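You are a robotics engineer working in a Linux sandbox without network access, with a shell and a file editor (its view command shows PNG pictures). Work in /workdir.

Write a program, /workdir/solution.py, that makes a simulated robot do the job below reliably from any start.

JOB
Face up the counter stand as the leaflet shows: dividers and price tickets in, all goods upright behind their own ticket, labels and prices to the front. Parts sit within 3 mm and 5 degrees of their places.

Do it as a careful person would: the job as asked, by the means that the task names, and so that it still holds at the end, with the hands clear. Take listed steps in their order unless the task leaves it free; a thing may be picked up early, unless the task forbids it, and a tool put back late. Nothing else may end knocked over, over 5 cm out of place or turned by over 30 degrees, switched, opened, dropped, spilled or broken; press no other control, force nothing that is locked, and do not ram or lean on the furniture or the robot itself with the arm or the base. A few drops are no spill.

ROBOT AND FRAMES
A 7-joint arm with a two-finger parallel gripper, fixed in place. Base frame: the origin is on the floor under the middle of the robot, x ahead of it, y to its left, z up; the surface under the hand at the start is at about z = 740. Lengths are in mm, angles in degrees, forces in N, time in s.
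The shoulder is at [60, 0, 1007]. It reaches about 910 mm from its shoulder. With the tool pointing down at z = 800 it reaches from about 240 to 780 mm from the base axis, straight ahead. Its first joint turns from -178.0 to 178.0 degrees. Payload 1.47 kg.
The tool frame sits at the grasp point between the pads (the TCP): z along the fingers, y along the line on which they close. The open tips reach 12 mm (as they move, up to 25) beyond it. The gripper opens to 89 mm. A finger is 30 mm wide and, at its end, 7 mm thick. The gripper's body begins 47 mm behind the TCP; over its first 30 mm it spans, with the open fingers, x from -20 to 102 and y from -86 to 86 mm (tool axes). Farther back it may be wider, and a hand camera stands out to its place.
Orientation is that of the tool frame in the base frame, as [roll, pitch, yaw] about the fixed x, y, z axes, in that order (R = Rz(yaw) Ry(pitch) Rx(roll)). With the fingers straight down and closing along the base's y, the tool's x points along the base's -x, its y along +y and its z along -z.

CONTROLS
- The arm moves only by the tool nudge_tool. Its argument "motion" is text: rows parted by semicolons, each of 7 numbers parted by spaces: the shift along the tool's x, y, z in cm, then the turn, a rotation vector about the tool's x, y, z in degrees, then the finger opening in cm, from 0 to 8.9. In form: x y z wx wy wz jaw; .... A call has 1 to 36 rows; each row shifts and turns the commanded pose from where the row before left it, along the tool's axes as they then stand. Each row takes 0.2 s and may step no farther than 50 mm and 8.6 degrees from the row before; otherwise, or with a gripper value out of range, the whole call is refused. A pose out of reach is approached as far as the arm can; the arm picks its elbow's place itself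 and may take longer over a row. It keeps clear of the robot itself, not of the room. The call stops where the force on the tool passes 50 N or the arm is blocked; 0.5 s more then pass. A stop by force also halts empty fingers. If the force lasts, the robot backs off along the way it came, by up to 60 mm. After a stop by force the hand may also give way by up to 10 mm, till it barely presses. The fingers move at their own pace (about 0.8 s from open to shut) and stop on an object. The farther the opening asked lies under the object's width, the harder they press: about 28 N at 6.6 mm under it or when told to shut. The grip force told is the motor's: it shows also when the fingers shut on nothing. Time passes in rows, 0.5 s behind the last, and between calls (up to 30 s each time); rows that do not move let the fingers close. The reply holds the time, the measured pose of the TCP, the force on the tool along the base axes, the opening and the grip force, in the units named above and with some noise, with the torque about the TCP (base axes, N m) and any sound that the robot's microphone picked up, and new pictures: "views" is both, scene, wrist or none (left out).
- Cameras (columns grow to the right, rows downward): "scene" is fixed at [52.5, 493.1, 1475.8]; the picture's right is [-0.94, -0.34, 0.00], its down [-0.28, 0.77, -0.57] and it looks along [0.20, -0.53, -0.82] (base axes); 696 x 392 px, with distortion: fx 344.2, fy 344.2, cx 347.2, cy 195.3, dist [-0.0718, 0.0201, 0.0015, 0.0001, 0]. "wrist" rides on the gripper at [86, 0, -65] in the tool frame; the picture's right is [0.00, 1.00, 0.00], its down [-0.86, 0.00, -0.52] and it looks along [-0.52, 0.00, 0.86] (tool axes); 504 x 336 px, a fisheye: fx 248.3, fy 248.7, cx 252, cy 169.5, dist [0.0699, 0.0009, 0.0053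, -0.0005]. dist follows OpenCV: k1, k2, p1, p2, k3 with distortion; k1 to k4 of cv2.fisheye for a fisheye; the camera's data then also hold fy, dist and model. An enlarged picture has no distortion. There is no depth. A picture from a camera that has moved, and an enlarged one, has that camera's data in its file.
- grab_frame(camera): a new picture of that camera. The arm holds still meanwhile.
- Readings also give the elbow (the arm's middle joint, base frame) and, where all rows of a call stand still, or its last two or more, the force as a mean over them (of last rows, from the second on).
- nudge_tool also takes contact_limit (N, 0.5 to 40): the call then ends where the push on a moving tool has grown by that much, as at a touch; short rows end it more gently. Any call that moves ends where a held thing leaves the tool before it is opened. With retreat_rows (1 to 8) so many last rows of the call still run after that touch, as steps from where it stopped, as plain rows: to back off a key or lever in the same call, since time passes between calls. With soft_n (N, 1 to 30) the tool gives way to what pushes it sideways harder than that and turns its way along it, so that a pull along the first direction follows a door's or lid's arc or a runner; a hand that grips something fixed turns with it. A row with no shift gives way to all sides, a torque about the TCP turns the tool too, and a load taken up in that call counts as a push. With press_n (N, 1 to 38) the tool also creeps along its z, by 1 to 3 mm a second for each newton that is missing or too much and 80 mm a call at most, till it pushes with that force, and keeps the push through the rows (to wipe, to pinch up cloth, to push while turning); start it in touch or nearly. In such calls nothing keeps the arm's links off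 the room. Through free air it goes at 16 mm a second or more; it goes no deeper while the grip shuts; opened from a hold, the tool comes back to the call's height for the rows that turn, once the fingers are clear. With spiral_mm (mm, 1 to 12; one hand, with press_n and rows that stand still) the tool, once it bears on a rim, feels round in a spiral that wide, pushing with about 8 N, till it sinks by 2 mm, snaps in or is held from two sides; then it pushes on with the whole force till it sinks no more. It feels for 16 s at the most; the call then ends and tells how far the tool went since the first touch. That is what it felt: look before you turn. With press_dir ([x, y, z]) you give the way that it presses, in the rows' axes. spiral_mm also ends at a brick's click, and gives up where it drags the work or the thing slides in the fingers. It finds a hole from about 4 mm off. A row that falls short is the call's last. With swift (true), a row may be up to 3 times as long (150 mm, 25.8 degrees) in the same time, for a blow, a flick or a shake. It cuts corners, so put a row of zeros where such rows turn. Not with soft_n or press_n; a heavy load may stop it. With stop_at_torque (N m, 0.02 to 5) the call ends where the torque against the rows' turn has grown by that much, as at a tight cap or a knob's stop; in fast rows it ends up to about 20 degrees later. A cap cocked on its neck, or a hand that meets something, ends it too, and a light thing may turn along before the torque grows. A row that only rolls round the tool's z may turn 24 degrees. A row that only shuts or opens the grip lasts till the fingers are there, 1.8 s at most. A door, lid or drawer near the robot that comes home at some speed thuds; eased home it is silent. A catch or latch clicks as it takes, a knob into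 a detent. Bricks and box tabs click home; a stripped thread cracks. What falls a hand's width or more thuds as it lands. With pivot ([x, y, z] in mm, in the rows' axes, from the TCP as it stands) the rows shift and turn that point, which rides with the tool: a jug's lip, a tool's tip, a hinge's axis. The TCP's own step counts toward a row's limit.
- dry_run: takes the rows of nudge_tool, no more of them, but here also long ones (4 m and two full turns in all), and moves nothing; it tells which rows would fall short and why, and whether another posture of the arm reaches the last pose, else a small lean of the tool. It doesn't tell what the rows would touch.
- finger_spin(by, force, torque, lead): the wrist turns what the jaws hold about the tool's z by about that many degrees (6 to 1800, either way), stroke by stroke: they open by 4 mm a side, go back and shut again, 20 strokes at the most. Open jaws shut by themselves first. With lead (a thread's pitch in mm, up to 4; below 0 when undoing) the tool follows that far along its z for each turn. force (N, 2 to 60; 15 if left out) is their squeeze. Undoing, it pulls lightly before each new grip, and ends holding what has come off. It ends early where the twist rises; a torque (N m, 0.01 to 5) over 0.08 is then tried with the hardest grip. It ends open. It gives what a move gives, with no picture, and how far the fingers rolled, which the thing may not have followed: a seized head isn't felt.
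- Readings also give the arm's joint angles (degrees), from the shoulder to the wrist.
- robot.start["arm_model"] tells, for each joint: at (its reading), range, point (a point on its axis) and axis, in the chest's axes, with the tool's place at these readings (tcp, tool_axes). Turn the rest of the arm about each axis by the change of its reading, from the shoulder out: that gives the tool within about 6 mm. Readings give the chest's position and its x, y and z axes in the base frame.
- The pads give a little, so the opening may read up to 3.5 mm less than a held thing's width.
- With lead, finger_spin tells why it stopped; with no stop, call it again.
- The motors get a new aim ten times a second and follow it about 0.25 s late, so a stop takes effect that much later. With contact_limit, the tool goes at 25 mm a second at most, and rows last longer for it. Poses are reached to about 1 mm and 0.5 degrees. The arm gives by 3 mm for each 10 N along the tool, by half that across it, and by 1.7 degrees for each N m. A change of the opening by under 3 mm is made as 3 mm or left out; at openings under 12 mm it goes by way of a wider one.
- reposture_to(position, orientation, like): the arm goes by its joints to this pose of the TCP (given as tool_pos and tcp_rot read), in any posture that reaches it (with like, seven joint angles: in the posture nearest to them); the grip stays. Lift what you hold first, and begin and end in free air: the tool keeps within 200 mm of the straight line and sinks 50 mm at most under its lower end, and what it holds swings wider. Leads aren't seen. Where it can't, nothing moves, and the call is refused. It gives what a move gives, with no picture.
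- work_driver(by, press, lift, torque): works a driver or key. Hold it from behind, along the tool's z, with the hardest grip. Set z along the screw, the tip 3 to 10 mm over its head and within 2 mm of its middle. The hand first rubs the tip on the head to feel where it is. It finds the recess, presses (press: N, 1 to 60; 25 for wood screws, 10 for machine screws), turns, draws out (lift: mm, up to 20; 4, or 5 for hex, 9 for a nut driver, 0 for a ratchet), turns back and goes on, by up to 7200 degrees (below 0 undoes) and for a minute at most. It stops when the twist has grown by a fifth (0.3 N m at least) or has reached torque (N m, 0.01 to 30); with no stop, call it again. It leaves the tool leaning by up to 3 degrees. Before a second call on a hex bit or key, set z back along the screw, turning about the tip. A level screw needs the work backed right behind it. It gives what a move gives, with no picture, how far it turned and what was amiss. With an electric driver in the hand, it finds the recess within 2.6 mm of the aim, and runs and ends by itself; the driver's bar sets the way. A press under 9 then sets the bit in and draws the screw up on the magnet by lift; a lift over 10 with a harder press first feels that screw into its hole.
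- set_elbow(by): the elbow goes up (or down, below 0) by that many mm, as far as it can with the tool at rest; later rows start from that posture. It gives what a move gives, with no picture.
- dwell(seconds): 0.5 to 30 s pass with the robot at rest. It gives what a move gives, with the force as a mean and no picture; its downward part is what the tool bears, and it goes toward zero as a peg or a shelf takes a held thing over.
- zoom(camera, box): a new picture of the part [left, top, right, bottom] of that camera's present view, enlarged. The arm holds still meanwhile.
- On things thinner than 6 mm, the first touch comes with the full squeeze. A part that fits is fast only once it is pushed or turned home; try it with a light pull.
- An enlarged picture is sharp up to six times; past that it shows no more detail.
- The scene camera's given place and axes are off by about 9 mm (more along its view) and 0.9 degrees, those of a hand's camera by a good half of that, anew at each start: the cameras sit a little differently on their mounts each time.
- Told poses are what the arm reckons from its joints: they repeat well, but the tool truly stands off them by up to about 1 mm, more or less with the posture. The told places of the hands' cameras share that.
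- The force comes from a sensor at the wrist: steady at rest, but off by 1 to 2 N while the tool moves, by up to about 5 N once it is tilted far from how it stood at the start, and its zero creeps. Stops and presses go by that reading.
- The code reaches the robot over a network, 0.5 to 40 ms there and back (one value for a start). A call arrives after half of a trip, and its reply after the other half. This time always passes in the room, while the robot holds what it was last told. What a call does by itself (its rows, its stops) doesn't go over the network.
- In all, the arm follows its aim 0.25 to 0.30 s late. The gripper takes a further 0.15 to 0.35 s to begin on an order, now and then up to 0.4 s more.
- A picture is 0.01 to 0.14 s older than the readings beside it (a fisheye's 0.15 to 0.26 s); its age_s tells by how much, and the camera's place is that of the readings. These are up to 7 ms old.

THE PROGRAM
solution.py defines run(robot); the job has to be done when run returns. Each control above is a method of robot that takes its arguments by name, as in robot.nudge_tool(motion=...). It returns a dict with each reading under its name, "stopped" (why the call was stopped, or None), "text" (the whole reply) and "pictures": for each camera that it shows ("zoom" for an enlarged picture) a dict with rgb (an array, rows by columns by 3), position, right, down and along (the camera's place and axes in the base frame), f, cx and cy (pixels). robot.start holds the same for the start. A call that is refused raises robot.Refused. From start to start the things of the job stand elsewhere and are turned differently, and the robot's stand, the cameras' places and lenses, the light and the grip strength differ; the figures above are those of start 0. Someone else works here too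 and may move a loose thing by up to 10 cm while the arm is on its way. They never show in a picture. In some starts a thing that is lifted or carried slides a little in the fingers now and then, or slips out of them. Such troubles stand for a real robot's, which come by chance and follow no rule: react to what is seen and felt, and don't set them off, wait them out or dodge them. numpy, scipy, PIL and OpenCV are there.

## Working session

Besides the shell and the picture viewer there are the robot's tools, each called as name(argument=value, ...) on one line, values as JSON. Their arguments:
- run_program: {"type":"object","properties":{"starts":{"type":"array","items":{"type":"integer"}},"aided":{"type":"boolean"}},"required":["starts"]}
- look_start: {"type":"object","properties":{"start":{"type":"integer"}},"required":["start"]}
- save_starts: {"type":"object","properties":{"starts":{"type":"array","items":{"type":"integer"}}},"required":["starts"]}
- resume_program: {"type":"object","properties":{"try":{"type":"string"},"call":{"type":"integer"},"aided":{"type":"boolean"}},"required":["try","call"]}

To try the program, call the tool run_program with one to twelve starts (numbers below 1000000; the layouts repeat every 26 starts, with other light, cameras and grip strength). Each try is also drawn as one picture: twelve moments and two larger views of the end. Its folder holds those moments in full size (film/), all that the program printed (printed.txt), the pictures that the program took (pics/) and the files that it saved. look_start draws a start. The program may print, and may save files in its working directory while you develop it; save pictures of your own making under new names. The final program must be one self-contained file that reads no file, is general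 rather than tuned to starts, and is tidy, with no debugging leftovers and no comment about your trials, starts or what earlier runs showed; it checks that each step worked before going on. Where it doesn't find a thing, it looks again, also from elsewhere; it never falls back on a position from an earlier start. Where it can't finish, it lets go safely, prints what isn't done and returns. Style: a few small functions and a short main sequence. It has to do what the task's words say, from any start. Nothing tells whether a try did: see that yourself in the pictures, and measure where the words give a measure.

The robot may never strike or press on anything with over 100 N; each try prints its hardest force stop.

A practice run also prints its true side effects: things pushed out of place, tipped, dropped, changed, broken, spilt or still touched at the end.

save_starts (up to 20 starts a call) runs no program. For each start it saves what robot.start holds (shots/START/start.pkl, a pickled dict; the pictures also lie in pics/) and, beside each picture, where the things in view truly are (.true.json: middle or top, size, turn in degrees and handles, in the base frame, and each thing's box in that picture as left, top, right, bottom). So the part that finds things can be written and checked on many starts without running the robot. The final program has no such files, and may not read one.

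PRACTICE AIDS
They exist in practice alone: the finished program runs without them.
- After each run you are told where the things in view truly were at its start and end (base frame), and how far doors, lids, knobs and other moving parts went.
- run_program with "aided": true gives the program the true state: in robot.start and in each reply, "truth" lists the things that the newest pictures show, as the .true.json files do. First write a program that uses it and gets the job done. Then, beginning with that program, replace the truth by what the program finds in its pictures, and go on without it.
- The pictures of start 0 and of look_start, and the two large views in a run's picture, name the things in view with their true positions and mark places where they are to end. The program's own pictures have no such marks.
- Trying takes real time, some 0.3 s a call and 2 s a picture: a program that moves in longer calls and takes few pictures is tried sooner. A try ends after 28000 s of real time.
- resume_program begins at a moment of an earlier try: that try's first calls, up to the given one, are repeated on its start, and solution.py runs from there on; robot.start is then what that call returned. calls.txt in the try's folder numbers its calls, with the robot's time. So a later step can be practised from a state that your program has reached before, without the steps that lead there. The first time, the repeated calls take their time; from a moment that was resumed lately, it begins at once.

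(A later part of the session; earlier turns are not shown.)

```bash
cd /workdir/dev; cat src/f_move.py src/g_survey.py
```

```text
# ---------------------------------------------------------------- moving among the things

CLUTTER = 150.0  # Things that are no part of the job are taken to be no higher than this above the counter.


def raised(pose, height):
    return frame(height * Z) @ pose


class Counter:
    """What is known of the things on the counter, and safe moves among them."""

    def __init__(self, robot):
        self.arm = Arm(robot)
        self.things = []
        self.stand = Thing(STAND, frame(TABLE * Z))
        self.home = self.stand.pose
        self.white = np.zeros(3)
        self.in_hand = None
        self.spots = []
        self.column = frame(self.arm.kinematics.shoulder * (1, 1, 0)), [lathe([(112, TABLE), (112, 1130)])]
        self.setbacks = 0
        self.chance = np.random.default_rng(0)

    @property
    def held(self):
        return next((thing for thing in self.things if thing.held), None)

    @property
    def ceiling(self):
        """The height above the counter over which the way is free, also when something has been moved."""
        return max([CLUTTER] + [thing.corners(0)[:, 2].max() - TABLE for thing in self.things if thing.place])

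    def whims(self, count):
        """Random costs that grow with the setbacks, so that a new try differs from those that failed."""
        return 1.5 * np.clip(self.setbacks - 1, 0, 4) * self.chance.random(count)

    def distance(self, place):
        return np.linalg.norm((put(self.stand.pose, place.pose[:3, 3]) - self.arm.kinematics.shoulder)[:2])

    def before_stand(self, distance):
        """A point just over the counter, so far from the stand toward the robot."""
        middle = self.stand.pose[:3, 3]
        return middle + distance * toward(heading(self.arm.kinematics.shoulder - middle)) + 30 * Z

    def of_kind(self, kind):
        return [thing for thing in self.things if thing.kind is kind]

    def set_stand(self, pose):
        """Take the stand, with all that is in it, to be at this pose."""
        for thing in self.things:
            if thing.place and not thing.held:
                thing.pose = pose @ inverse(self.stand.pose) @ thing.pose
        self.stand.pose = pose

    def bodies(self, *apart_from):
        return [thing.body for thing in self.things if thing not in apart_from and not thing.held]

    def load(self):
        """Points on the hand and on what it holds, in the tool's axes."""
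        carried = [put(self.in_hand, solid.skin(10)) for solid in self.held.kind.solids] if self.held else []
        return np.concatenate([hand_points(self.arm.gap)] + carried)

    def room(self, tools, points, floor, *apart_from):
        """For each pose of the tool, the least distance of its points from the things, the robot and a floor."""
        points, bodies = put_each(np.asarray(tools), points), self.bodies(*apart_from) + [self.column]
        return np.minimum(clearance(points, bodies), points[..., 2].min(1) - TABLE - floor)

    def hover(self, tool, least, floor=20):
        """The pose at least so far above this one at which the hand and its load are well clear."""
        poses = [raised(tool, height) for height in np.arange(least, 260, 10)]
        room = self.room(poses, self.load(), floor)
        return poses[np.minimum(room, 15).argmax()]

    def stations(self, joints):
        """Postures above this one, and drawn in toward the robot, that have everything over the clutter."""
        kinematics = self.arm.kinematics
        pose = kinematics.forward(joints[None])[0][0]
        rise = max(0, TABLE + self.ceiling + 25 - put(pose, self.load())[:, 2].min())
        inward = -toward(heading(pose[:3, 3] - kinematics.shoulder))
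        shifts = [(rise + up) * Z + back * inward for back in (0, 50, 110) for up in (0, 50, 100)]
        postures, usable = kinematics.solve([frame(shift) @ pose for shift in shifts], joints)
        return sorted(zip(np.linalg.norm(shifts, axis=1)[usable], map(tuple, postures[usable])))

    def leg_room(self, start, end, floor):
        path = np.linspace(start, end, 3 + int(np.abs(np.subtract(end, start)) @ (4, 4, 2, 3, 2, 2, 1) / 10))
        kinematics = self.arm.kinematics
        return min(*self.room(kinematics.forward(path)[0], self.load()[::2], floor), *kinematics.elbow_room(path))

    def route(self, goal):
        """Postures that lead up, over everything and down to a posture."""
        start = self.arm.joints
        ends = [[(length, via) for length, via in self.stations(end)
                 if self.leg_room(end, via, 0) > min(6, self.leg_room(end, end, 0) - 2)] for end in (start, goal)]
        pairs = sorted(itertools.product(*ends), key=lambda pair: pair[0][0] + pair[1][0])
        for needed in (14, 5):
            for (_, first), (_, second) in pairs:
                if self.leg_room(first, second, self.ceiling - 14) > needed:
                    return np.array([first, second, goal])
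        raise Trouble("no clear way")

    def travel(self, goal):
        """Take the tool to a pose in free air."""
        arm = self.arm
        distance, angle = apart(arm.pose, goal)
        joints, usable = arm.kinematics.solve(goal, arm.joints)
        if (distance < 120 and angle < 25 and usable[0] and strain(joints)[0] < strain(arm.joints[None])[0] + 1
                and self.leg_room(arm.joints, joints[0], 0) > min(6, self.leg_room(arm.joints, arm.joints, 0) - 2)):
            arm.glide(goal, stride=12 if self.held else 25)
            return arm.check()
        joints, usable = arm.kinematics.solve(goal)
        if not usable[0]:
            raise Trouble("a pose is out of reach")
        route = self.route(joints[0])
        if self.held:
            arm.glide(arm.kinematics.forward(route[:1])[0][0], stride=10)
            arm.check()
        for posture, following in itertools.pairwise(route[bool(self.held):]):
            if min(np.abs(posture - arm.joints).max(), np.abs(posture - following).max()) > 0.5:
                arm.swing(posture)
        arm.swing(route[-1])
        arm.send([])

    def go_and_look(self, target, side, distance, lean=0, subject=None):
        """Take the camera to where it sees a point from about this side, and the subject hidden the least."""
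        options = grid(range(-180, 180, 15), (-35, -20, -8, 5, 18, 30), (0, 50))
        poses = np.array([look_pose(target, side + way, tilt, distance + more) for way, tilt, more in options])
        joints, usable = self.arm.kinematics.solve(poses)
        cost = np.abs(options - (0, lean, 0)) @ (1 / 20, 1 / 15, 1 / 30) + strain(joints) + self.whims(len(poses))
        cost[~usable | (self.room(poses, self.load()[::3], CLUTTER - 10) < 25)] = np.inf
        if not np.isfinite(cost).any():
            raise Trouble("no place to look from")
        best = np.argsort(cost)[:min(60, np.isfinite(cost).sum())]
        if subject:
            cost[best] -= [14 * subject.shown(put(pose, CAMERA[:3, 3]), self.bodies(subject)) for pose in poses[best]]
        self.travel(poses[best[cost[best].argmin()]])
# ---------------------------------------------------------------- the first look round

def white_of(views):
    """The colour that white has in these pictures."""
    pixels = np.concatenate([view.log.reshape(-1, 3) for view in views])
    least = pixels.min(1)
    return chroma(np.median(pixels[least >= np.percentile(least, 98)], 0))


def sweep(counter, bearings):
    """Pictures of the counter from high up, at these bearings from the robot."""
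    kinematics, views = counter.arm.kinematics, []
    above = kinematics.shoulder * (1, 1, 0) + (TABLE + 330) * Z
    poses = np.array([hand_pose(above + 340 * toward(bearing), bearing, -47) for bearing in bearings])
    for pose in poses[kinematics.solve(poses)[1]]:
        counter.travel(pose)
        views.append(counter.arm.snap())
    return views


def look_round(counter, middle, radius, sides, distance=340):
    """Pictures of a patch of the counter from several sides; side 0 is the one away from the robot."""
    views = []
    for side in sides:
        counter.go_and_look(middle, heading(middle - counter.arm.kinematics.shoulder) + side, distance, 5)
        views.append(counter.arm.snap(middle + radius * toward(np.arange(0, 360, 30))))
    return views


def calibrate(counter):
    """Learn how the camera sits on the hand by looking at the stand from all round. Returns the pictures."""
    arm, stand = counter.arm, counter.stand
    views, seen = [], []
    for side, lean in ((180, -20), (75, 0), (25, 12), (-25, -20), (-75, 0)):
        counter.go_and_look(stand.middle, heading(-stand.pose[:3, 1]) + side, 290, lean)
        views.append(arm.snap(stand.corners(5)))
        alone = Thing(STAND, stand.pose)
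        if fit(alone, views[-1:], [], stand.pose, (24, 24, 10, 1, 1, 4)) < SEEN:
            raise Trouble("the stand is not where it was seen")
        seen.append(alone.pose)

    def poses_for(state):
        return [view.camera @ inverse(view.camera @ small(state[6:])) @ stand.pose @ small(state[:6]) for view in views]

    def misfit(state):
        steps = [step_between(a, b) * (1, 1, 0.5, 2, 2, 2) for a, b in zip(seen, poses_for(state))]
        return np.r_[np.ravel(steps), state * (0, 0, 0.5, 9, 9, 0, 0.05, 0.05, 0.05, 0.3, 0.3, 0.3)]

    rough = optimize.least_squares(misfit, np.zeros(12), loss="soft_l1").x
    fine, support = align(functools.partial(edges_in_sight, stand, []), views,
                          lambda state: poses_for(rough + state), (5, 5, 1, 0.1, 0.1, 1, 5, 5, 5, 1, 1, 1), 2)
    if support < 0.75:
        raise Trouble("the pictures of the stand do not agree")
    stand.pose = stand.pose @ small((rough + fine)[:6])
    arm.mount = arm.mount @ small((rough + fine)[6:])
    return views


def find_stand(counter, views, check):
    """Set the stand where the pictures best show it and a check bears it out. Returns what the check returns."""
    last = counter.stand.pose
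    for _, seen in best_first(pair for view in views for pair in find(STAND, [view], counter.white, [], 18))[:5]:
        counter.set_stand(flat(*seen.pose[:2, 3], last[2, 3], heading(seen.pose[:3, 0])))
        with contextlib.suppress(Trouble):
            return check(counter)
    counter.set_stand(last)
    raise Lost(counter.stand)


def add_things(counter, kinds, views):
    """Add as many things of these kinds as the job takes, as far as the pictures show them."""
    for kind in kinds:
        for _ in range(sum(place.kind is kind for place in PLACES)):
            counter.things += [thing for _, thing in find(kind, views, counter.white, counter.things)[:1]]


def survey(counter):
    """Find the stand, learn the camera's place, and find all that is to go in. Returns the things."""
    counter.arm.raise_elbow()
    wide = sweep(counter, (-15, 18, 51, 84))
    counter.white = white_of(wide)
    counter.things = [counter.stand]
    near = find_stand(counter, wide, calibrate)
    counter.home = counter.stand.pose
    for view in wide + near:
        view.camera = view.told @ counter.arm.mount
    close = look_round(counter, counter.before_stand(85), 190, (-140, 140, 0))
    add_things(counter, GOODS[::-1] + [DIVIDER], wide + close)
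    add_things(counter, TICKETS, near + close)
    return counter.things
```

```bash
cd /workdir/dev; cat src/h_hand.py src/i_job.py
```

```text
# ---------------------------------------------------------------- close looks

def measure(counter, thing, view, reach):
    """Measure a resting thing in a new picture, along with the last ones if it has not moved. Tells if it is there."""
    before, others = thing.pose, counter.bodies(thing)
    if measure_resting(thing, [view], others, reach) < SEEN:
        thing.pose = before
        return False
    earlier = [old for old in thing.views if old is not view and apart(before, thing.pose)[0] < 8]
    thing.views = earlier[-1:] + [view]
    if len(thing.views) > 1:
        thing.pose = before
        measure_resting(thing, thing.views, others, 4)
    return True


def measure_stand(counter, view, reach=8):
    """Measure the stand in a picture, by its own edges and by those of the things that have been seen in it."""
    stand, carried = counter.stand, [counter.held.body] if counter.held else []
    edges = edges_in_sight(stand, counter.bodies(stand) + carried, view, stand.pose)
    rows = [edges[clearance(put(stand.pose, edges[:, None, :3]), counter.bodies(stand)) > 1.2]]
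    for thing in counter.things:
        if thing.place and thing.views:
            edges = edges_in_sight(thing, counter.bodies(thing) + carried, view, thing.pose)
            rows.append(moved(inverse(stand.pose) @ thing.pose, edges[::3 if isinstance(thing.kind, Good) else 1]))
    edges, spread = np.concatenate(rows), (reach, reach, 0.01, 0.01, 0.01, reach / 3)
    pose, support = best_pose(lambda *_: edges, stand.pose, [view], stand.pose, spread)
    if support < SEEN - 0.1:
        raise Lost(stand)
    counter.set_stand(pose)


def measure_held(counter, view, lifted):
    """Measure how the held thing sits in the fingers. Once it is lifted, it may have slid down."""
    thing, tool, others = counter.held, counter.arm.pose, counter.bodies()
    axes = flat(*put(tool, (tip_reach(view.gap) - 9) * Z), heading(tool[:3, 1]) - 90)
    thing.pose = tool @ counter.in_hand
    if lifted:
        slide(thing, view, others, axes)
    along, down = (0.5, 1) if lifted else (2, 0.3)
    fit(thing, [view], others, axes, (along, 1, down, 1, 0.5, 4 if isinstance(thing.kind, Good) else 0.5))
    counter.in_hand = inverse(tool) @ thing.pose


def sides_to_look_from(counter, thing):
    bearing = heading(thing.middle - counter.arm.kinematics.shoulder)
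    if thing.place:
        front = heading(-counter.stand.pose[:3, 1])
        nearer = np.copysign(1, wrap(bearing + 180 - front))
        return front + nearer * np.array((60, -60, 35, -35) if thing.kind is DIVIDER else (0, 25, -25, 0))
    if isinstance(thing.kind, Plate):
        return heading(thing.pose[:3, 0]) + np.array((20, 170, -40, 140) if thing.kind.price else (50, -130, 130, -50))
    return bearing + np.array((0, 150, -100, 70))


def inspect(counter, thing):
    """Look closely at a thing till its place and the way that it faces are known."""
    thing.faced, thing.views, misses = False, [], 0
    for side in sides_to_look_from(counter, thing):
        counter.go_and_look(thing.middle, side, 230, 15, thing)
        if thing.place:
            measure_stand(counter, counter.arm.snap(counter.stand.corners(0)))
        view = counter.arm.snap(thing.corners(15))
        if measure(counter, thing, view, 8):
            read_print(thing, view, counter.bodies(thing))
            if len(thing.kind.turns) == 1 or thing.faced and measure(counter, thing, view, 2):
                return
        elif (misses := misses + 1) == 2:
            break
    raise Lost(thing)


# ---------------------------------------------------------------- choosing a grip

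Move = collections.namedtuple("Move", "grip width place goal")
SLACK = 12  # The fingers open so much wider than what they take or leave.
OVER_STAND = 120  # A thing is kept above this height till the stand has been seen below it.


def awkwardness(counter, thing, poses, grips, height=70):
    """The cost of coming down from a height on the thing, at each pose with its grip; infinite where it cannot be."""
    kinematics = counter.arm.kinematics
    tools, widths = poses @ np.array([grip.pose for grip in grips]), np.array([grip.width for grip in grips])
    costs = np.where(tools[:, 2, 2] < -0.55, 0.0, np.inf)
    if np.isfinite(costs).any():
        above, clear = kinematics.solve(raised(tools[costs == 0], height))
        joints, usable = kinematics.solve(tools[costs == 0], above)
        costs[costs == 0] = np.where(usable & clear, np.maximum(strain(joints), strain(above)), np.inf)
    known = spatial.ConvexHull(np.concatenate([other.corners(25)[:, :2] for other in counter.things]
                                              + [[kinematics.shoulder[:2]]])).equations
    for width in set(widths[np.isfinite(costs)]):
        some, points = np.isfinite(costs) & (widths == width), hand_points(round(width + SLACK))
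        room = np.min([counter.room(raised(tools[some], up), points, 5, thing) for up in (0, 20, 45)], 0)
        points = put_each(tools[some], points[::5])
        astray = np.minimum((points[..., :2] @ known[:, :2].T + known[:, 2]).max(2), TABLE + CLUTTER - points[..., 2])
        costs[some] += np.where(room > 1.5, np.maximum(8 - room, 0) / 1.5 + np.maximum(astray.max(1), 0) / 6, np.inf)
    return costs


def plan(counter, thing, place):
    """The easiest move of a thing to its place, or else to a free spot from which it can be moved there."""
    grips = thing.kind.grips
    taking = awkwardness(counter, thing, thing.pose, grips) + [grip.cost for grip in grips] + counter.whims(len(grips))
    goal, height = counter.stand.pose @ place.pose, OVER_STAND + 40 - place.pose[2, 3]
    leaving = awkwardness(counter, thing, goal, grips, height)
    if thing.kind is DIVIDER:
        leaving = np.maximum(leaving, awkwardness(counter, thing, goal @ DIVIDER.way_in[-1][0], grips, height))
    if not np.isfinite(leaving).any() and counter.distance(place) > 720:
        raise TooFar("the place is out of reach")
    best = np.argmin(taking + leaving)
    if np.isfinite(taking + leaving)[best] and (thing.upright or not counter.spots):
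        return Move(grips[best].pose, grips[best].width, place, None)
    spots = counter.spots + [thing.pose[:3, 3]] * bool(thing.upright and not thing.place)
    free = [spot for spot in spots if clearance(np.array([[spot + 30 * Z]]), counter.bodies(thing))[0] > 35]
    options = [(k, flat(*spot, yaw)) for k in np.argsort(taking)[:6] if np.isfinite(taking[k])
               for spot in free for yaw in range(0, 360, 20)] if isinstance(thing.kind, Good) else []
    if options:
        costs = awkwardness(counter, thing, np.array([goal for _, goal in options]), [grips[k] for k, _ in options])
        costs += [taking[k] for k, _ in options]
        for index in np.argsort(costs)[:min(12, np.isfinite(costs).sum())]:
            k, goal = options[index]
            if np.isfinite(awkwardness(counter, thing, goal, grips) + leaving).any():
                return Move(grips[k].pose, grips[k].width, None, goal)
    raise Trouble(f"no grip takes the {thing.kind.name} to its place")


# ---------------------------------------------------------------- taking and leaving

def lower(arm, tool, limit):
    """Go over a pose and down to it, the last bit slowly. Returns how far above it a touch stopped the tool."""
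    height = arm.pose[2, 3] - tool[2, 3]
    if height < 8 or arm.glide(raised(tool, height), raised(tool, 6), stride=5, contact_limit=limit):
        arm.glide(tool, stride=1.5, contact_limit=limit)
    return arm.pose[2, 3] - tool[2, 3] if arm.reading["stopped"] else 0.0


def touch_down(arm, depth):
    """Unless something has been touched already, go on down slowly, so far at the most. Tells if there is a touch."""
    return arm.reading["stopped"] or not arm.glide(raised(arm.pose, -depth), stride=1.5, contact_limit=5)


def rise(counter):
    """Go straight up till the hand and its load are clear."""
    clear = counter.hover(counter.arm.pose, 0)
    if apart(clear, counter.arm.pose)[0] > 1:
        counter.arm.glide(clear, stride=12)


def take(counter, thing, move):
    arm = counter.arm
    arm.set_jaw(move.width + SLACK)
    counter.travel(counter.hover(thing.pose @ move.grip, 35))
    if not measure(counter, thing, arm.snap(thing.corners(12)), 5):
        raise Trouble(f"the {thing.kind.name} is not seen under the hand")
    if lower(arm, thing.pose @ move.grip, 5) > 1:
        raise Trouble(f"the fingers met something at the {thing.kind.name}")
    arm.set_jaw(0)
    if isinstance(thing.kind, Good) and thing.upright and not thing.place:
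        counter.spots.append(thing.pose[:3, 3])
    off_centre = step_between(arm.pose, thing.pose @ move.grip) * (1, 0, 1, 0, 1, 0)
    counter.in_hand = small(off_centre) @ inverse(move.grip)
    thing.held, thing.views, thing.taken_from = True, [], (thing.pose, thing.place)
    thing.place = None
    check_hold(counter, lifted=False)
    at_first = counter.in_hand
    if arm.glide(raised(arm.pose, 25), stride=5):
        rise(counter)
    check_hold(counter)
    if apart(at_first, counter.in_hand)[0] > 10:
        put_back(counter)
        raise Trouble(f"the {thing.kind.name} slid too far in the fingers")


def feel_hold(counter):
    """Make sure that the fingers do not shut on nothing."""
    arm, thing = counter.arm, counter.held
    if arm.reading["stopped"]:
        arm.set_jaw(0)
    thing.pose = arm.pose @ counter.in_hand
    if arm.reading["finger_gap"] < 1.5:
        thing.held, thing.disturbed = False, True
        if apart(thing.pose, thing.taken_from[0])[0] > 80:
            raise Lost(thing)
        thing.pose, thing.place = thing.taken_from
        raise Trouble(f"the {thing.kind.name} slipped out")


def check_hold(counter, extra=(), lifted=True):
    """Measure the held thing in a picture that also shows some more points, and return the picture."""
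    feel_hold(counter)
    view = counter.arm.snap(np.concatenate([counter.held.corners(10), *extra]))
    measure_held(counter, view, lifted)
    return view


def leave(counter, move):
    """Set the held thing down at the move's place or goal, looking before each leg of the way in."""
    arm, thing = counter.arm, counter.held

    def goal():
        return counter.stand.pose @ move.place.pose if move.place else move.goal

    def tool(offset):
        return goal() @ offset @ inverse(counter.in_hand)

    counter.travel(counter.hover(tool(thing.kind.way_in[0][0]), 0, OVER_STAND if move.place else 20))
    for leg, (offset, short) in enumerate(thing.kind.way_in):
        view = check_hold(counter, [put(goal(), grid((-70, 70), (-70, 70), [0]))])
        if move.place:
            with contextlib.suppress(Lost if leg else ()):
                measure_stand(counter, view, 5)
        if lower(arm, tool(offset), 7) > short:
            raise Trouble(f"the {thing.kind.name} met something on its way in")
    if thing.kind is DIVIDER:
        arm.glide(tool(nose_down(0.3, 5, 1.5)), stride=2, contact_limit=7)
    if isinstance(thing.kind, Good) and not touch_down(arm, 15):
        raise Trouble(f"the {thing.kind.name} found nothing to stand on")
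    let_go(counter, goal(), move.place)


def let_go(counter, pose, place):
    thing = counter.held
    counter.arm.set_jaw(counter.arm.gap + SLACK - 2)
    thing.pose, thing.held, thing.place = pose, False, place
    rise(counter)


def put_back(counter):
    """Set the held thing down where it was taken from."""
    check_hold(counter)
    pose, place = counter.held.taken_from
    pose = counter.stand.pose @ place.pose if place else pose
    tool = pose @ inverse(counter.in_hand)
    if np.linalg.norm((tool - counter.arm.pose)[:2, 3]) > 15:
        counter.travel(counter.hover(tool, 30))
    lower(counter.arm, raised(tool, -2.5), 7)
    touch_down(counter.arm, 30)
    counter.held.disturbed = True
    let_go(counter, pose, place)
# ---------------------------------------------------------------- the job

def look_at_stand(counter):
    stand = counter.stand
    counter.go_and_look(stand.middle, heading(-stand.pose[:3, 1]), 300)
    measure_stand(counter, counter.arm.snap(stand.corners(20)), 15)


def search_stand(counter):
    """Find the stand again after it has been moved."""
    if counter.held and isinstance(counter.held.kind, Good) and not counter.held.taken_from[1]:
        put_back(counter)
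    for thing in counter.things:
        if thing.place and isinstance(thing.kind, Good):
            thing.views = []
    with contextlib.suppress(Lost):
        return look_at_stand(counter)
    with contextlib.suppress(Lost):
        return find_stand(counter, look_round(counter, counter.stand.middle, 230, (180, 130, -130)), look_at_stand)
    return find_stand(counter, sweep(counter, (-20, 5, 35, 65, 95)), look_at_stand)


def draw_stand_in(counter):
    """Slide the stand by a side wall to where it was first seen, turned a little toward the robot."""
    arm, stand, home = counter.arm, counter.stand, counter.home
    bearing = heading(home[:3, 3] - arm.kinematics.shoulder)
    away = np.clip(wrap(heading(home[:3, 1]) - bearing), -26, 26)
    goal = frame(1.5 * away * toward(bearing + 90)) @ home @ turn(Z, -away)
    costs = np.sum([awkwardness(counter, stand, pose, STAND.grips) for pose in (stand.pose, goal)], 0)
    costs += [grip.cost for grip in STAND.grips]
    distance, angle = apart(stand.pose, goal)
    if np.isinf(costs.min()) or distance < 15 and angle < 5:
        raise Trouble("the stand cannot be brought nearer")
    grip = STAND.grips[costs.argmin()]
    arm.set_jaw(grip.width + SLACK)
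    counter.travel(counter.hover(stand.pose @ grip.pose, 70))
    measure_stand(counter, arm.snap(stand.corners(0)))
    if lower(arm, stand.pose @ grip.pose, 5) > 1:
        raise Trouble("the fingers met something at the stand")
    arm.set_jaw(0)
    arm.glide(goal @ grip.pose, stride=4, contact_limit=30)
    arm.set_jaw(grip.width + SLACK)
    slid = arm.pose @ inverse(grip.pose)
    counter.set_stand(flat(*slid[:2, 3], home[2, 3], heading(slid[:3, 0])))
    rise(counter)
    look_at_stand(counter)


def wider_looks(counter, near):
    """Sets of pictures: from round a point, then from round the stand, then of the whole counter."""
    yield look_round(counter, near * (1, 1, 0) + (TABLE + 30) * Z, 190, (0, 130, -130))
    yield look_round(counter, counter.before_stand(120), 230, (60, 180, -60))
    yield sweep(counter, (-20, 5, 35, 65, 95))


def search(counter, kind, near):
    """Find a thing that has been moved, dropped or overlooked. What seems to be one is checked from close by."""
    counter.arm.set_jaw(OPEN)
    wrong = []
    for views in wider_looks(counter, near):
        found = best_first(pair for some in [views] + [[view] for view in views]
                           for pair in find(kind, some, counter.white, counter.things))
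        new = (thing for _, thing in found if all(np.linalg.norm(thing.middle - spot) > 15 for spot in wrong))
        for thing in itertools.islice(new, 4):
            wrong.append(thing.middle)
            thing.disturbed = True
            with contextlib.suppress(Trouble):
                inspect(counter, thing)
                counter.things.append(thing)
                return
    raise Missing(f"no {kind.name} was found")


def sits(counter, thing, place, leeway):
    """Whether a thing is within so many mm of a place. It cannot sit too low, so that is put down to the measuring."""
    middle = frame(thing.kind.middle)
    x, y, z, *turned = step_between(counter.stand.pose @ place.pose @ middle, thing.pose @ middle)
    return np.linalg.norm((x, y, max(z, 0))) < leeway and np.linalg.norm(turned) < leeway * 5 / 3


def choose(counter, place):
    """The thing for a place: the one that is there, else the nearest, and an upright one before one that lies."""
    goal = put(counter.stand.pose, place.pose[:3, 3])
    if not any(thing.place in (None, place) for thing in counter.of_kind(place.kind)):
        search(counter, place.kind, goal)
    return min((thing for thing in counter.of_kind(place.kind) if thing.place in (None, place)),
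               key=lambda thing: (thing.place is None, np.linalg.norm(thing.middle - goal) > 40,
                                  np.linalg.norm(thing.middle - goal) / 100 + 4 * (not thing.upright) + counter.whims(1)[0]))


def recover(counter, trouble):
    """Get the hand clear, and look for what has gone missing."""
    lost = getattr(trouble, "thing", None)
    counter.setbacks += trouble is not None
    if counter.held:
        feel_hold(counter)
    rise(counter)
    if isinstance(trouble, TooFar):
        draw_stand_in(counter)
    elif lost is counter.stand:
        search_stand(counter)
    elif lost in counter.things:
        counter.things.remove(lost)
        search(counter, lost.kind, lost.middle)


def fill(counter, place):
    """Bring a thing of the right kind to a place and see that it sits there. Tells whether it does."""
    trouble, move, misses, counter.setbacks, leeway = None, None, 0, 0, 2.1
    for _ in range(14):
        try:
            recover(counter, trouble)
            trouble = None
            if counter.held and (move is None or misses > 3):
                put_back(counter)
            if not counter.held:
                thing = choose(counter, place)
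                inspect(counter, thing)
                if sits(counter, thing, place, leeway):
                    thing.place = place
                    return True
                leeway = min(leeway + 0.2 * bool(thing.place), 2.5)
                move, misses = plan(counter, thing, place), 0
                take(counter, thing, move)
            leave(counter, move)
        except Trouble as new:
            print(f"{place.name}: {new}")
            trouble, misses = new, misses + 1
            if isinstance(new, Missing):
                break
    return False


def look_over(counter):
    """Look at the whole stand from two sides. Returns the places in which a thing is seen to sit."""
    stand, views = counter.stand, []
    counter.arm.set_jaw(OPEN)
    for side in (20, -20):
        counter.go_and_look(stand.middle, heading(-stand.pose[:3, 1]) + side, 290)
        views.append(counter.arm.snap(np.r_[stand.corners(0), raised(stand.pose, 200)[None, :3, 3]]))
        measure_stand(counter, views[-1])
    placed = [thing for thing in counter.things if thing.place]
    return [thing.place for thing in placed if measure_resting(thing, views, counter.bodies(thing), 3) > SEEN - 0.1
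            and sits(counter, thing, thing.place, 2.7)]


def attempt(step, counter):
    """Run a step till it goes through, recovering from each trouble. Returns what it returns, or else None."""
    trouble, counter.setbacks = None, 0
    for _ in range(5):
        try:
            recover(counter, trouble)
            return step(counter)
        except Trouble as new:
            print(new)
            trouble = new


def run(robot):
    counter, undone = Counter(robot), PLACES
    for _ in range(3 if attempt(survey, counter) else 0):
        for place in sorted(undone, key=lambda place: (place.rank, -counter.distance(place))):
            fill(counter, place)
        if counter.held:
            attempt(put_back, counter)
        seen = attempt(look_over, counter) or []
        undone = [place for place in PLACES if place not in seen]
        if not undone:
            break
    print("Not done: " + ", ".join(place.name for place in undone) if undone else "The stand is faced up.")
```

```bash
cd /workdir/dev; cat mk.sh rec.py spy.py evf.py xr.py xu.py xa.py sm.py ed.py vw.py
```

```text
cd /workdir; cat dev/src/*.py dev/rec.py dev/spy.py dev/evf.py dev/xr.py dev/${1:-x9}.py > solution.py; python -m pyflakes solution.py 2>/dev/null | head; python -c "import ast;ast.parse(open('solution.py').read())"; date
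import pickle, time, traceback
class Rec:
    """development wrapper: records pictures and truth"""
    def __init__(s,robot):
        s.r=robot; s.start=robot.start; s.Refused=robot.Refused; s.log=[]; s.last=robot.start; s.tag=''; s.n=0; s.truth={}; s.tr=[]; s.t0=time.time()
        s.note(robot.start)
    def note(s,r):
        if 'finger_gap' in r: s.last=r
        tr=r.get('truth')
        if tr is not None: tr=tr['things'] if isinstance(tr,dict) else tr; s.tr=tr
        for k,p in r.get('pictures',{}).items():
            p=dict(p); p.update(tag=s.tag,truth=tr,gap=s.last['finger_gap'],cam=k,call=s.n,clock=s.last['clock']); s.log.append(p)
    def __getattr__(s,name):
        f=getattr(s.r,name)
        def call(**kw):
            r=f(**kw); s.n+=1; s.note(r)
            if r.get('stopped') and 'changed by as much' not in r['stopped']: say('STOP',name,r['stopped'][:150])
            for l in r['text'].split('\n'):
                if 'sound' in l.lower() or 'heard' in l.lower(): say('SOUND',l[:150])
            return r
        return call
    def save(s):
        import cv2
        for p in s.log:
            if 'rgb' in p: p['jpg']=cv2.imencode('.png',p.pop('rgb'))[1]
        pickle.dump(s.log,open('log.pkl','wb'))
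# development only: logs what the program measures beside the truth
_LOG=open('log.txt','w'); _C=[None]; _R=[None]
np.set_printoptions(precision=1,suppress=True,linewidth=200)
def say(*a): print(f'{_R[0].last["clock"]:6.0f} #{_R[0].n:<4d} p{len(_R[0].log)-1:<4d}',*a,file=_LOG,flush=True)
def _centre(th):
    P=np.concatenate([s.hull.points for s in th.kind.solids]); return put(th.pose,(P.min(0)+P.max(0))/2)
def _vs(th):
    T=[t for t in getattr(_R[0],'tr',[]) if all(x in t['name'] for x in th.kind.name.split())]
    if not T: return ''
    t=min(T,key=lambda t:np.linalg.norm(_centre(th)-t['centre'])); yaw=t['yaw']-90*('ticket' in th.kind.name)
    d=(_centre(th)-t['centre'])@turn(Z,yaw)[:3,:3]
    return f"err {d} yaw {wrap(heading(th.pose[:3,0])-yaw):.1f} tilt {np.degrees(np.arccos(min(1,th.pose[2,2]))):.1f}/{t['tilt']}"
_sup=[]
def _wrap(name,after):
    f=globals()[name]
    def g(*a,**k):
        if name not in ('best_pose',): _sup.clear()
        if name in ('measure','measure_stand','measure_held'): _snap(name,a,k)
        try: r=f(*a,**k)
        except Trouble as t:
            if name!='best_pose': say('!!',name,t,_s())
            raise
        after(r,*a); return r
    globals()[name]=g
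_vi=View.__init__
def _init(s,*a): _vi(s,*a); s.n=len(_R[0].log)-1
View.__init__=_init
def _snap(name,a,k):
    c=a[0]; things=c.things+[x for x in a if isinstance(x,Thing) and x not in c.things]; args=[('thing',things.index(x)) if isinstance(x,Thing) else ('view',x.n) if isinstance(x,View) else x for x in a[1:]]
    _R[0].log[-1].setdefault('calls',[]).append(dict(name=name,args=args,kw=k,in_hand=c.in_hand,tool=c.arm.pose,joints=c.arm.joints,spots=list(c.spots),taken_from=c.held and (c.held.taken_from[0],None),
        things=[(t.kind.name,t.pose.copy(),t.faced,t.held,PLACES.index(t.place) if t.place else None,[v.n for v in t.views]) for t in things]))
def _note(th): _R[0].log[-1].setdefault('fits',[]).append((th.kind.name,th.pose.copy(),th.held,th.faced))
def _s(): return ' '.join(f'{x:.2f}' for x in _sup)
_wrap('best_pose',lambda r,*a:_sup.append(r[1]))
_wrap('measure',lambda r,c,th,*a:(say('  measure',th.kind.name,r,_s(),'faced'*th.faced,_vs(th)),_note(th)))
_wrap('measure_stand',lambda r,c,*a:(say('  stand',_s(),_vs(c.stand)),_note(c.stand)))
_mv=[None]
def _held(r,c,*a):
    th=c.held or _mv[1]; say('  held',_s(),'gap',_R[0].last['finger_gap'],'slid',step_between(np.eye(4),c.in_hand@_mv[0].grip),_vs(th)); _note(th)
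_wrap('measure_held',_held)
def _plan(r,c,th,place): _mv[:]=[r,th]; say('PLAN',place.name,'direct' if r.place else 'stage','lean',round(np.degrees(np.arccos(min(1,-r.grip[2,2])))),'side',round(heading(r.grip[:3,0])),'tipz',round(put(r.grip,tip_reach(r.width)*Z)[2]))
_wrap('plan',_plan)
_wrap('lower',lambda r,arm,tool,*a:say('  lower',round(r,1),'off',(arm.pose[:3,3]-tool[:3,3])@tool[:3,:3],step_between(tool,arm.pose)[3:],'F',arm.force,(arm.reading['stopped'] or '')[:60]))
def _sits(r,c,th,place,*a):
    if th.place: say('SITS',place.name,r,step_between(c.stand.pose@place.pose,th.pose))
_wrap('sits',_sits)
def _fromtruth(counter,kinds,views):
    T=[]
    for p in _R[0].log:
        for t in p['truth'] or []:
            if not any(t['name']==u['name'] and np.linalg.norm(np.subtract(t['centre'],u['centre']))<10 for u in T): T.append(t)
    for kind in kinds:
        for t in T:
            if all(x in t['name'] for x in kind.name.split()):
                P=np.concatenate([s.hull.points for s in kind.solids]); R=turn(Z,t['yaw']-90*('ticket' in kind.name)) if isinstance(kind,Plate) else np.eye(4)
                if t['tilt']>45: R=turn(Z,t['yaw'])@turn(X,90)
                counter.things.append(Thing(kind,frame(np.add(t['centre'],(2,-2,0)))@R@frame(-(P.min(0)+P.max(0))/2)))

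for _n in ('take','leave','inspect'): _wrap(_n,lambda *a:None)
_wrap('search',lambda r,c,kind,*a:say('SEARCHED',kind.name,[(t.middle.round(),t.upright) for t in c.of_kind(kind)]))
for _n in ('put_back','search_stand','look_over'): _wrap(_n,lambda r,*a,n=_n:say(n.upper(),r and [p.name for p in PLACES if p not in r]))
def _surveyed(r,c):
    _R[0].log[0]['mount']=c.arm.mount; _R[0].log[0]['white']=c.white; _R[0].log[0]['start']={k:v for k,v in _R[0].start.items() if k!='pictures'}
    say('SURVEY',len(r)); _R[0].log[0]['survey']=[(t.kind.name,t.pose.copy()) for t in r]
_wrap('survey',_surveyed)
def _eval(T):
    S=next(t for t in T if 'stand' in t['name']); best=None
    for dy in np.arange(-.5,.51,.1):
        P=flat(*S['centre'][:2],740,S['yaw']+dy); rows=[]
        for pl in PLACES:
            C=np.concatenate([s.hull.points for s in pl.kind.solids]); g=put(P@pl.pose,(C.min(0)+C.max(0))/2)
            ts=[t for t in T if all(x in t['name'] for x in pl.kind.name.split())]
            if not ts: rows.append((999,0,pl.name)); continue
            t=min(ts,key=lambda t:np.linalg.norm(g-t['centre'])); rows.append((np.linalg.norm(g-t['centre']),max(abs(wrap(t['yaw']-S['yaw']-dy)),t.get('tilt',0)),pl.name))
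        c=sum(min(r[0],4)**2 for r in rows)
        if best is None or c<best[0]: best=c,rows
    rows=best[1]
    return f"EVAL worst {max(r[0] for r in rows):.1f} mm {max(r[1] for r in rows):.1f} deg; "+', '.join(f'{n} {d:.1f}/{a:.0f}' for d,a,n in rows if d>2.2 or a>3.5)
# restores the state of a logged moment (development only)
KN={k.name:k for k in [STAND,DIVIDER]+TICKETS+GOODS}
def restore(robot,path,i,start):
    L=pickle.load(open(path,'rb')); s=L[i]['calls'][-1]
    if 'pictures' not in robot.start or 'wrist' not in robot.start['pictures']: robot.start['pictures']=robot.grab_frame(camera='wrist')['pictures']
    c=Counter(robot); c.arm.mount=L[0]['mount']; c.in_hand=s['in_hand']
    c.arm.kinematics=Kinematics(L[0].get('start') or pickle.load(open(f'/workdir/shots/{start}/start.pkl','rb'))); c.white=L[0].get('white',c.white)
    c.spots=list(s.get('spots',[])); robot.log[0].update({k:L[0][k] for k in ('mount','white','start') if k in L[0]})
    for name,pose,faced,held,pl,_ in s['things']:
        t=Thing(KN[name],pose); t.faced,t.held,t.place=faced,held,PLACES[pl] if pl is not None else None; c.things.append(t)
    c.stand=c.things[0]; c.home=c.stand.pose
    for t,x in zip(c.things,s['things']): t.views=[c.arm.wide]*bool(x[5] and t.place)
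    if c.held: c.arm.jaw=0; c.held.taken_from=s.get('taken_from')
    return c
_run=run
def run(robot):
    robot=Rec(robot); _R[0]=robot
    try:
        _run(robot)
        if robot.tr: print(_eval(robot.tr)); say(_eval(robot.tr))
    except Exception: print(traceback.format_exc()[-700:])
    robot.save()
def run(robot):
    counter=Counter(robot); attempt(survey,counter); arm=counter.arm
    rng=np.random.default_rng(int(abs(counter.stand.pose[0,3])*1000))
    todo=list(counter.things[1:])
    for place in PLACES:
        T=[t for t in todo if t.kind is place.kind and t.upright]
        if not T: continue
        thing=T[0]; todo.remove(thing)
        try:
            inspect(counter,thing); move=plan(counter,thing,place); take(counter,thing,move)
            h=rng.uniform(60,175); low=thing.corners(0)[:,2].min()-TABLE; side=rng.uniform(10,70)*(rng.random()<0.35)
            if side: h=175
            g=raised(arm.pose,max(h-low,1)); arm.glide(g,stride=12)
            if side: arm.glide(frame(side*toward(heading(counter.stand.middle-thing.middle)))@g@turn(Z,rng.uniform(-15,15)))
            feel_hold(counter); at=thing.middle; arm.set_jaw(arm.gap+4); thing.held=False; thing.pose=thing.taken_from[0]
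            arm.set_jaw(OPEN); rise(counter)
            look_round(counter,at*(1,1,0)+(TABLE+30)*Z,190,(0,130,-130))
            t=min((t for t in robot.tr if all(x in t['name'] for x in thing.kind.name.split())),key=lambda t:np.linalg.norm((at-t['centre'])[:2]),default=None)
            robot.log[-1]['drop']=dict(kind=thing.kind.name,at=at,h=h,side=side,things=[(x.kind.name,x.pose) for x in counter.things if x is not thing],was=thing.pose)
            say('DROP',thing.kind.name,'h',round(h),'side',round(side),t and (np.subtract(t['centre'],thing.middle).round(),t['centre'][2],'tilt',t['tilt']))
        except Trouble as t:
            say('skip',t); arm.set_jaw(OPEN); thing.held=False; rise(counter)
_run=run
def run(robot):
    robot=Rec(robot); _R[0]=robot
    try:
        _run(robot)
        if robot.tr: print(_eval(robot.tr)); say(_eval(robot.tr))
    except Exception: print(traceback.format_exc()[-700:])
    robot.save()
# summary of a run's logs
import sys,glob,re
for f in sorted(glob.glob(f'/workdir/runs/{int(sys.argv[1]):03d}_*/log.txt')):
    print('==',f.split('/')[-2]); L=open(f).read().split('\n'); end=next((i for i,l in enumerate(L) if 'LOOK_OVER' in l),None)
    for l in L:
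        if re.search(r'!!|STOP|SOUND|SEARCH|PUT_BACK|LOOK_OVER|SITS.*False|held False|EVAL',l): print(re.sub(r'; the commanded.*|the held thing ','',re.sub(r' +',' ',l))[:140])
def sub(p,a,b):
    p='/workdir/dev/'+p; s=open(p).read(); assert a in s,(p,a); open(p,'w').write(s.replace(a,b))
def between(p,a,b,new):
    p='/workdir/dev/'+p; s=open(p).read(); i=s.index(a); j=s.index(b,i) if b else len(s); open(p,'w').write(s[:i]+new+s[j:])
# python vw.py run start p1 p2 ... : pictures with the fitted edges
from dl import *
KN={k.name:k for k in [STAND,DIVIDER]+TICKETS+GOODS}
def things_of(p):
    out={}
    for name,pose,held,faced in p.get('fits',[]):
        th=Thing(KN[name],pose); th.held,th.faced=held,faced; out[name]=th
    return list(out.values())
def overlay(L,i,k=1.25):
    p=L[i]; v=View(p,L[0].get('mount',np.eye(4)),round(p['gap'])); T=things_of(p); im=draw(v,np.zeros((0,3)),k=k)
    for th in T:
        E=edges_in_sight(th,[o.body for o in T if o is not th],v,th.pose)
        for u in v.pixels(put(th.pose,E[:,:3])): cv2.circle(im,tuple(int(round(((c+.5)*k-.5)*16)) for c in u),12,(0,0,255) if th.kind is STAND else (255,0,255),-1,cv2.LINE_AA,4)
    return im
if __name__=='__main__':
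    L=load(int(sys.argv[1]),sys.argv[2]); I=list(map(int,sys.argv[3:])); n=len(I)
    mont([overlay(L,i,1.25 if n<7 else 0.95) for i in I],min(n,3) if n<7 else 4,'/workdir/dev/a.png',1,I)
```

```bash
cd /workdir; cp -r dev/src dev/src_044; sh dev/mk.sh xu; ls runs | tail -20
```

```text
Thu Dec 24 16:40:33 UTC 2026
036_start87
038_start2
039_start2
039_start73
039_start78
039_start98
040_start2
041_start2
042_start110
042_start113
042_start2
042_start73
043_start1
043_start12
043_start4
043_start7
044_start1
044_start12
044_start4
044_start7
```

run_program(starts=[2,9,20,23], aided=true)

```text
start 2: the program ran to its end; ended at 1502 s after 922 calls; force stops 0; side effects: none; picture: runs/045_start2/film.png
truly, at the start (base frame, mm): counter stand middle [512.0, 554.0, 802.0], turned 31.0 degrees; lane divider middle [268.0, 431.0, 787.0], turned 45.0 degrees; lane divider middle [293.0, 456.0, 787.0], turned 45.0 degrees; lane divider middle [319.0, 482.0, 787.0], turned 45.0 degrees; soy sauce price ticket middle [450.0, 342.0, 764.0], turned -45.0 degrees; small soy sauce bottle middle [156.0, 651.0, 767.0], turned 45.0 degrees; small soy sauce bottle middle [674.0, 274.0, 819.0], turned 123.0 degrees; vinegar price ticket middle [356.0, 351.0, 764.0], turned -45.0 degrees; small vinegar bottle middle [223.0, 725.0, 819.0], turned -120.0 degrees; small vinegar bottle middle [597.0, 210.0, 767.0], turned -137.0 degrees; sugar price ticket middle [408.0, 299.0, 764.0], turned -45.0 degrees; small sugar jar middle [282.0, 665.0, 795.0], turned 15.0 degrees; small sugar jar middle [617.0, 335.0, 795.0], turned 173.0 degrees; salt price ticket middle [398.0, 394.0, 764.0], turned -45.0 degrees; small salt jar middle [163.0, 784.0, 795.0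], turned 85.0 degrees; small salt jar middle [731.0, 212.0, 795.0], turned -102.0 degrees
truly, at the end (base frame, mm): counter stand middle [486.0, 588.0, 802.0], turned 9.0 degrees; lane divider middle [418.0, 584.0, 794.0], turned 9.0 degrees; lane divider middle [486.0, 594.0, 794.0], turned 9.0 degrees; lane divider middle [553.0, 604.0, 794.0], turned 9.0 degrees; soy sauce price ticket middle [398.0, 500.0, 765.0], turned 8.0 degrees; small soy sauce bottle middle [390.0, 542.0, 827.0], turned 10.0 degrees; small soy sauce bottle middle [379.0, 615.0, 872.0], turned 11.0 degrees; vinegar price ticket middle [465.0, 510.0, 765.0], turned 9.0 degrees; small vinegar bottle middle [446.0, 623.0, 872.0], turned 9.0 degrees; small vinegar bottle middle [458.0, 553.0, 827.0], turned 11.0 degrees; sugar price ticket middle [532.0, 521.0, 765.0], turned 9.0 degrees; small sugar jar middle [513.0, 634.0, 848.0], turned 7.0 degrees; small sugar jar middle [525.0, 564.0, 803.0], turned 9.0 degrees; salt price ticket middle [598.0, 532.0, 765.0], turned 8.0 degrees; small salt jar middle [590.0, 575.0, 803.0], turned 10.0 degrees; small salt jar middle [580.0, 644.0, 848.0], turned 9.0 degrees
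divider 3: the place is out of reach
sugar ticket: the sugar ticket met something on its way in
sugar ticket: the sugar ticket met something on its way in
back salt jar: no grip takes the salt jar to its place
back salt jar: the salt jar is not seen under the hand
The stand is faced up.
EVAL worst 2.5 mm 2.0 deg; back soy sauce bottle 2.5/2

start 9: the program ran to its end; ended at 1432 s after 914 calls; force stops 0; side effects: none; picture: runs/045_start9/film.png
truly, at the start (base frame, mm): counter stand middle [484.0, 528.0, 802.0], turned -37.0 degrees; lane divider middle [267.0, 437.0, 787.0], turned 48.0 degrees; lane divider middle [291.0, 464.0, 787.0], turned 48.0 degrees; lane divider middle [315.0, 491.0, 787.0], turned 48.0 degrees; soy sauce price ticket middle [454.0, 357.0, 764.0], turned -42.0 degrees; small soy sauce bottle middle [156.0, 651.0, 767.0], turned 45.0 degrees; small soy sauce bottle middle [668.0, 279.0, 819.0], turned 125.0 degrees; vinegar price ticket middle [358.0, 362.0, 764.0], turned -42.0 degrees; small vinegar bottle middle [223.0, 725.0, 819.0], turned -120.0 degrees; small vinegar bottle middle [594.0, 212.0, 767.0], turned -135.0 degrees; sugar price ticket middle [413.0, 313.0, 764.0], turned -42.0 degrees; small sugar jar middle [282.0, 665.0, 795.0], turned 15.0 degrees; small sugar jar middle [609.0, 339.0, 795.0], turned 175.0 degrees; salt price ticket middle [399.0, 407.0, 764.0], turned -42.0 degrees; small salt jar middle [163.0, 784.0, 795.0], turned 85.0 degrees; small salt jar middle [728.0, 220.0, 795.0], turned -100.0 degrees
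truly, at the end (base frame, mm): counter stand middle [484.0, 528.0, 802.0], turned -37.0 degrees; lane divider middle [487.0, 532.0, 794.0], turned -37.0 degrees; lane divider middle [433.0, 573.0, 794.0], turned -36.0 degrees; lane divider middle [542.0, 492.0, 794.0], turned -37.0 degrees; soy sauce price ticket middle [357.0, 531.0, 765.0], turned -37.0 degrees; small soy sauce bottle middle [385.0, 566.0, 827.0], turned -36.0 degrees; small soy sauce bottle middle [426.0, 623.0, 872.0], turned -37.0 degrees; vinegar price ticket middle [412.0, 490.0, 765.0], turned -37.0 degrees; small vinegar bottle middle [482.0, 581.0, 872.0], turned -35.0 degrees; small vinegar bottle middle [440.0, 525.0, 827.0], turned -37.0 degrees; sugar price ticket middle [467.0, 448.0, 765.0], turned -38.0 degrees; small sugar jar middle [494.0, 483.0, 803.0], turned -34.0 degrees; small sugar jar middle [536.0, 540.0, 848.0], turned -38.0 degrees; salt price ticket middle [521.0, 407.0, 765.0], turned -37.0 degrees; small salt jar middle [548.0, 444.0, 803.0], turned -37.0 degrees; small salt jar middle [590.0, 500.0, 848.0], turned -36.0 degrees
back sugar jar: the sugar jar met something on its way in
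back sugar jar: the sugar jar met something on its way in
back vinegar bottle: the vinegar bottle is not where it was
front sugar jar: the sugar jar slid too far in the fingers
front sugar jar: the sugar jar slipped out
The stand is faced up.
EVAL worst 1.4 mm 2.9 deg;

start 20: the program ran to its end; ended at 5 s after 5 calls; force stops 0; side effects: none; picture: runs/045_start20/film.png
truly, at the start (base frame, mm): counter stand middle [523.0, 40.0, 802.0], turned -103.0 degrees; lane divider middle [297.0, 129.0, 787.0], turned 1.0 degrees; lane divider middle [333.0, 129.0, 787.0], turned 1.0 degrees; lane divider middle [369.0, 130.0, 787.0], turned 1.0 degrees; soy sauce price ticket middle [365.0, -62.0, 764.0], turned -89.0 degrees; small soy sauce bottle middle [370.0, 350.0, 767.0], turned 0.0 degrees; small soy sauce bottle middle [470.0, -275.0, 819.0], turned 80.0 degrees; vinegar price ticket middle [304.0, 11.0, 764.0], turned -89.0 degrees; small vinegar bottle middle [470.0, 355.0, 819.0], turned -165.0 degrees; small vinegar bottle middle [370.0, -270.0, 767.0], turned 180.0 degrees; sugar price ticket middle [305.0, -63.0, 764.0], turned -89.0 degrees; small sugar jar middle [470.0, 271.0, 795.0], turned -30.0 degrees; small sugar jar middle [470.0, -191.0, 795.0], turned 130.0 degrees; salt price ticket middle [364.0, 12.0, 764.0], turned -89.0 degrees; small salt jar middle [470.0, 439.0, 795.0], turned 40.0 degrees; small salt jar middle [470.0, -359.0, 795.0], turned -145.0 degrees
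truly, at the end (base frame, mm): counter stand middle [523.0, 40.0, 802.0], turned -103.0 degrees; lane divider middle [297.0, 129.0, 787.0], turned 1.0 degrees; lane divider middle [333.0, 129.0, 787.0], turned 1.0 degrees; lane divider middle [369.0, 130.0, 787.0], turned 1.0 degrees; soy sauce price ticket middle [365.0, -62.0, 764.0], turned -89.0 degrees; small soy sauce bottle middle [370.0, 350.0, 767.0], turned 0.0 degrees; small soy sauce bottle middle [470.0, -275.0, 819.0], turned 80.0 degrees; vinegar price ticket middle [304.0, 11.0, 764.0], turned -89.0 degrees; small vinegar bottle middle [470.0, 355.0, 819.0], turned -165.0 degrees; small vinegar bottle middle [370.0, -270.0, 767.0], turned 180.0 degrees; sugar price ticket middle [305.0, -63.0, 764.0], turned -89.0 degrees; small sugar jar middle [470.0, 271.0, 795.0], turned -30.0 degrees; small sugar jar middle [470.0, -191.0, 795.0], turned 130.0 degrees; salt price ticket middle [364.0, 12.0, 764.0], turned -89.0 degrees; small salt jar middle [470.0, 439.0, 795.0], turned 40.0 degrees; small salt jar middle [470.0, -359.0, 795.0], turned -145.0 degrees
no clear way
no clear way
no clear way
no clear way
no clear way
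Not done: divider 1, divider 2, divider 3, soy sauce ticket, vinegar ticket, sugar ticket, salt ticket, back soy sauce bottle, back vinegar bottle, back sugar jar, back salt jar, front soy sauce bottle, front vinegar bottle, front sugar jar, front salt jar
EVAL worst 326.4 mm 126.5 deg; divider 1 177.7/104, divider 2 184.3/104, divider 3 213.5/104, soy sauce ticket 244.5/14, vinegar ticket 174.2/14, sugar ticket 163.4/14, salt ticket 83.2/14, back soy sauce bottle 326.4/104, back vinegar bottle 313.0/62, back sugar jar 213.4/126, back salt jar 303.0/42, front soy sauce bottle 259.5/104, front vinegar bottle 277.2/62, front sugar jar 205.6/126, front salt jar 306.7/42

start 23: the program ran to its end; ended at 1171 s after 721 calls; force stops 0; side effects: none; picture: runs/045_start23/film.png
truly, at the start (base frame, mm): counter stand middle [515.0, 149.0, 802.0], turned -102.0 degrees; lane divider middle [300.0, 229.0, 787.0], turned -1.0 degrees; lane divider middle [336.0, 228.0, 787.0], turned -1.0 degrees; lane divider middle [372.0, 228.0, 787.0], turned -1.0 degrees; soy sauce price ticket middle [364.0, 36.0, 764.0], turned -91.0 degrees; small soy sauce bottle middle [370.0, 450.0, 767.0], turned 0.0 degrees; small soy sauce bottle middle [470.0, -175.0, 819.0], turned 80.0 degrees; vinegar price ticket middle [305.0, 110.0, 764.0], turned -91.0 degrees; small vinegar bottle middle [470.0, 455.0, 819.0], turned -165.0 degrees; small vinegar bottle middle [370.0, -170.0, 767.0], turned -180.0 degrees; sugar price ticket middle [304.0, 36.0, 764.0], turned -91.0 degrees; small sugar jar middle [470.0, 371.0, 795.0], turned -30.0 degrees; small sugar jar middle [470.0, -91.0, 795.0], turned 130.0 degrees; salt price ticket middle [365.0, 110.0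, 764.0], turned -91.0 degrees; small salt jar middle [470.0, 539.0, 795.0], turned 40.0 degrees; small salt jar middle [449.0, -261.0, 795.0], turned -172.0 degrees
truly, at the end (base frame, mm): counter stand middle [515.0, 149.0, 802.0], turned -102.0 degrees; lane divider middle [506.0, 81.0, 794.0], turned -102.0 degrees; lane divider middle [521.0, 147.0, 794.0], turned -102.0 degrees; lane divider middle [534.0, 214.0, 794.0], turned -101.0 degrees; soy sauce price ticket middle [464.0, 264.0, 765.0], turned -101.0 degrees; small soy sauce bottle middle [509.0, 255.0, 827.0], turned -103.0 degrees; small soy sauce bottle middle [577.0, 240.0, 872.0], turned -100.0 degrees; vinegar price ticket middle [450.0, 197.0, 765.0], turned -102.0 degrees; small vinegar bottle middle [564.0, 174.0, 872.0], turned -101.0 degrees; small vinegar bottle middle [494.0, 189.0, 827.0], turned -100.0 degrees; sugar price ticket middle [437.0, 130.0, 765.0], turned -102.0 degrees; small sugar jar middle [480.0, 122.0, 803.0], turned -103.0 degrees; small sugar jar middle [548.0, 107.0, 848.0], turned -101.0 degrees; salt price ticket middle [423.0, 64.0, 765.0], turned -101.0 degrees; small salt jar middle [466.0, 55.0, 803.0], turned -103.0 degrees; small salt jar middle [535.0, 40.0, 848.0], turned -101.0 degrees
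The stand is faced up.
EVAL worst 1.9 mm 1.9 deg;
```

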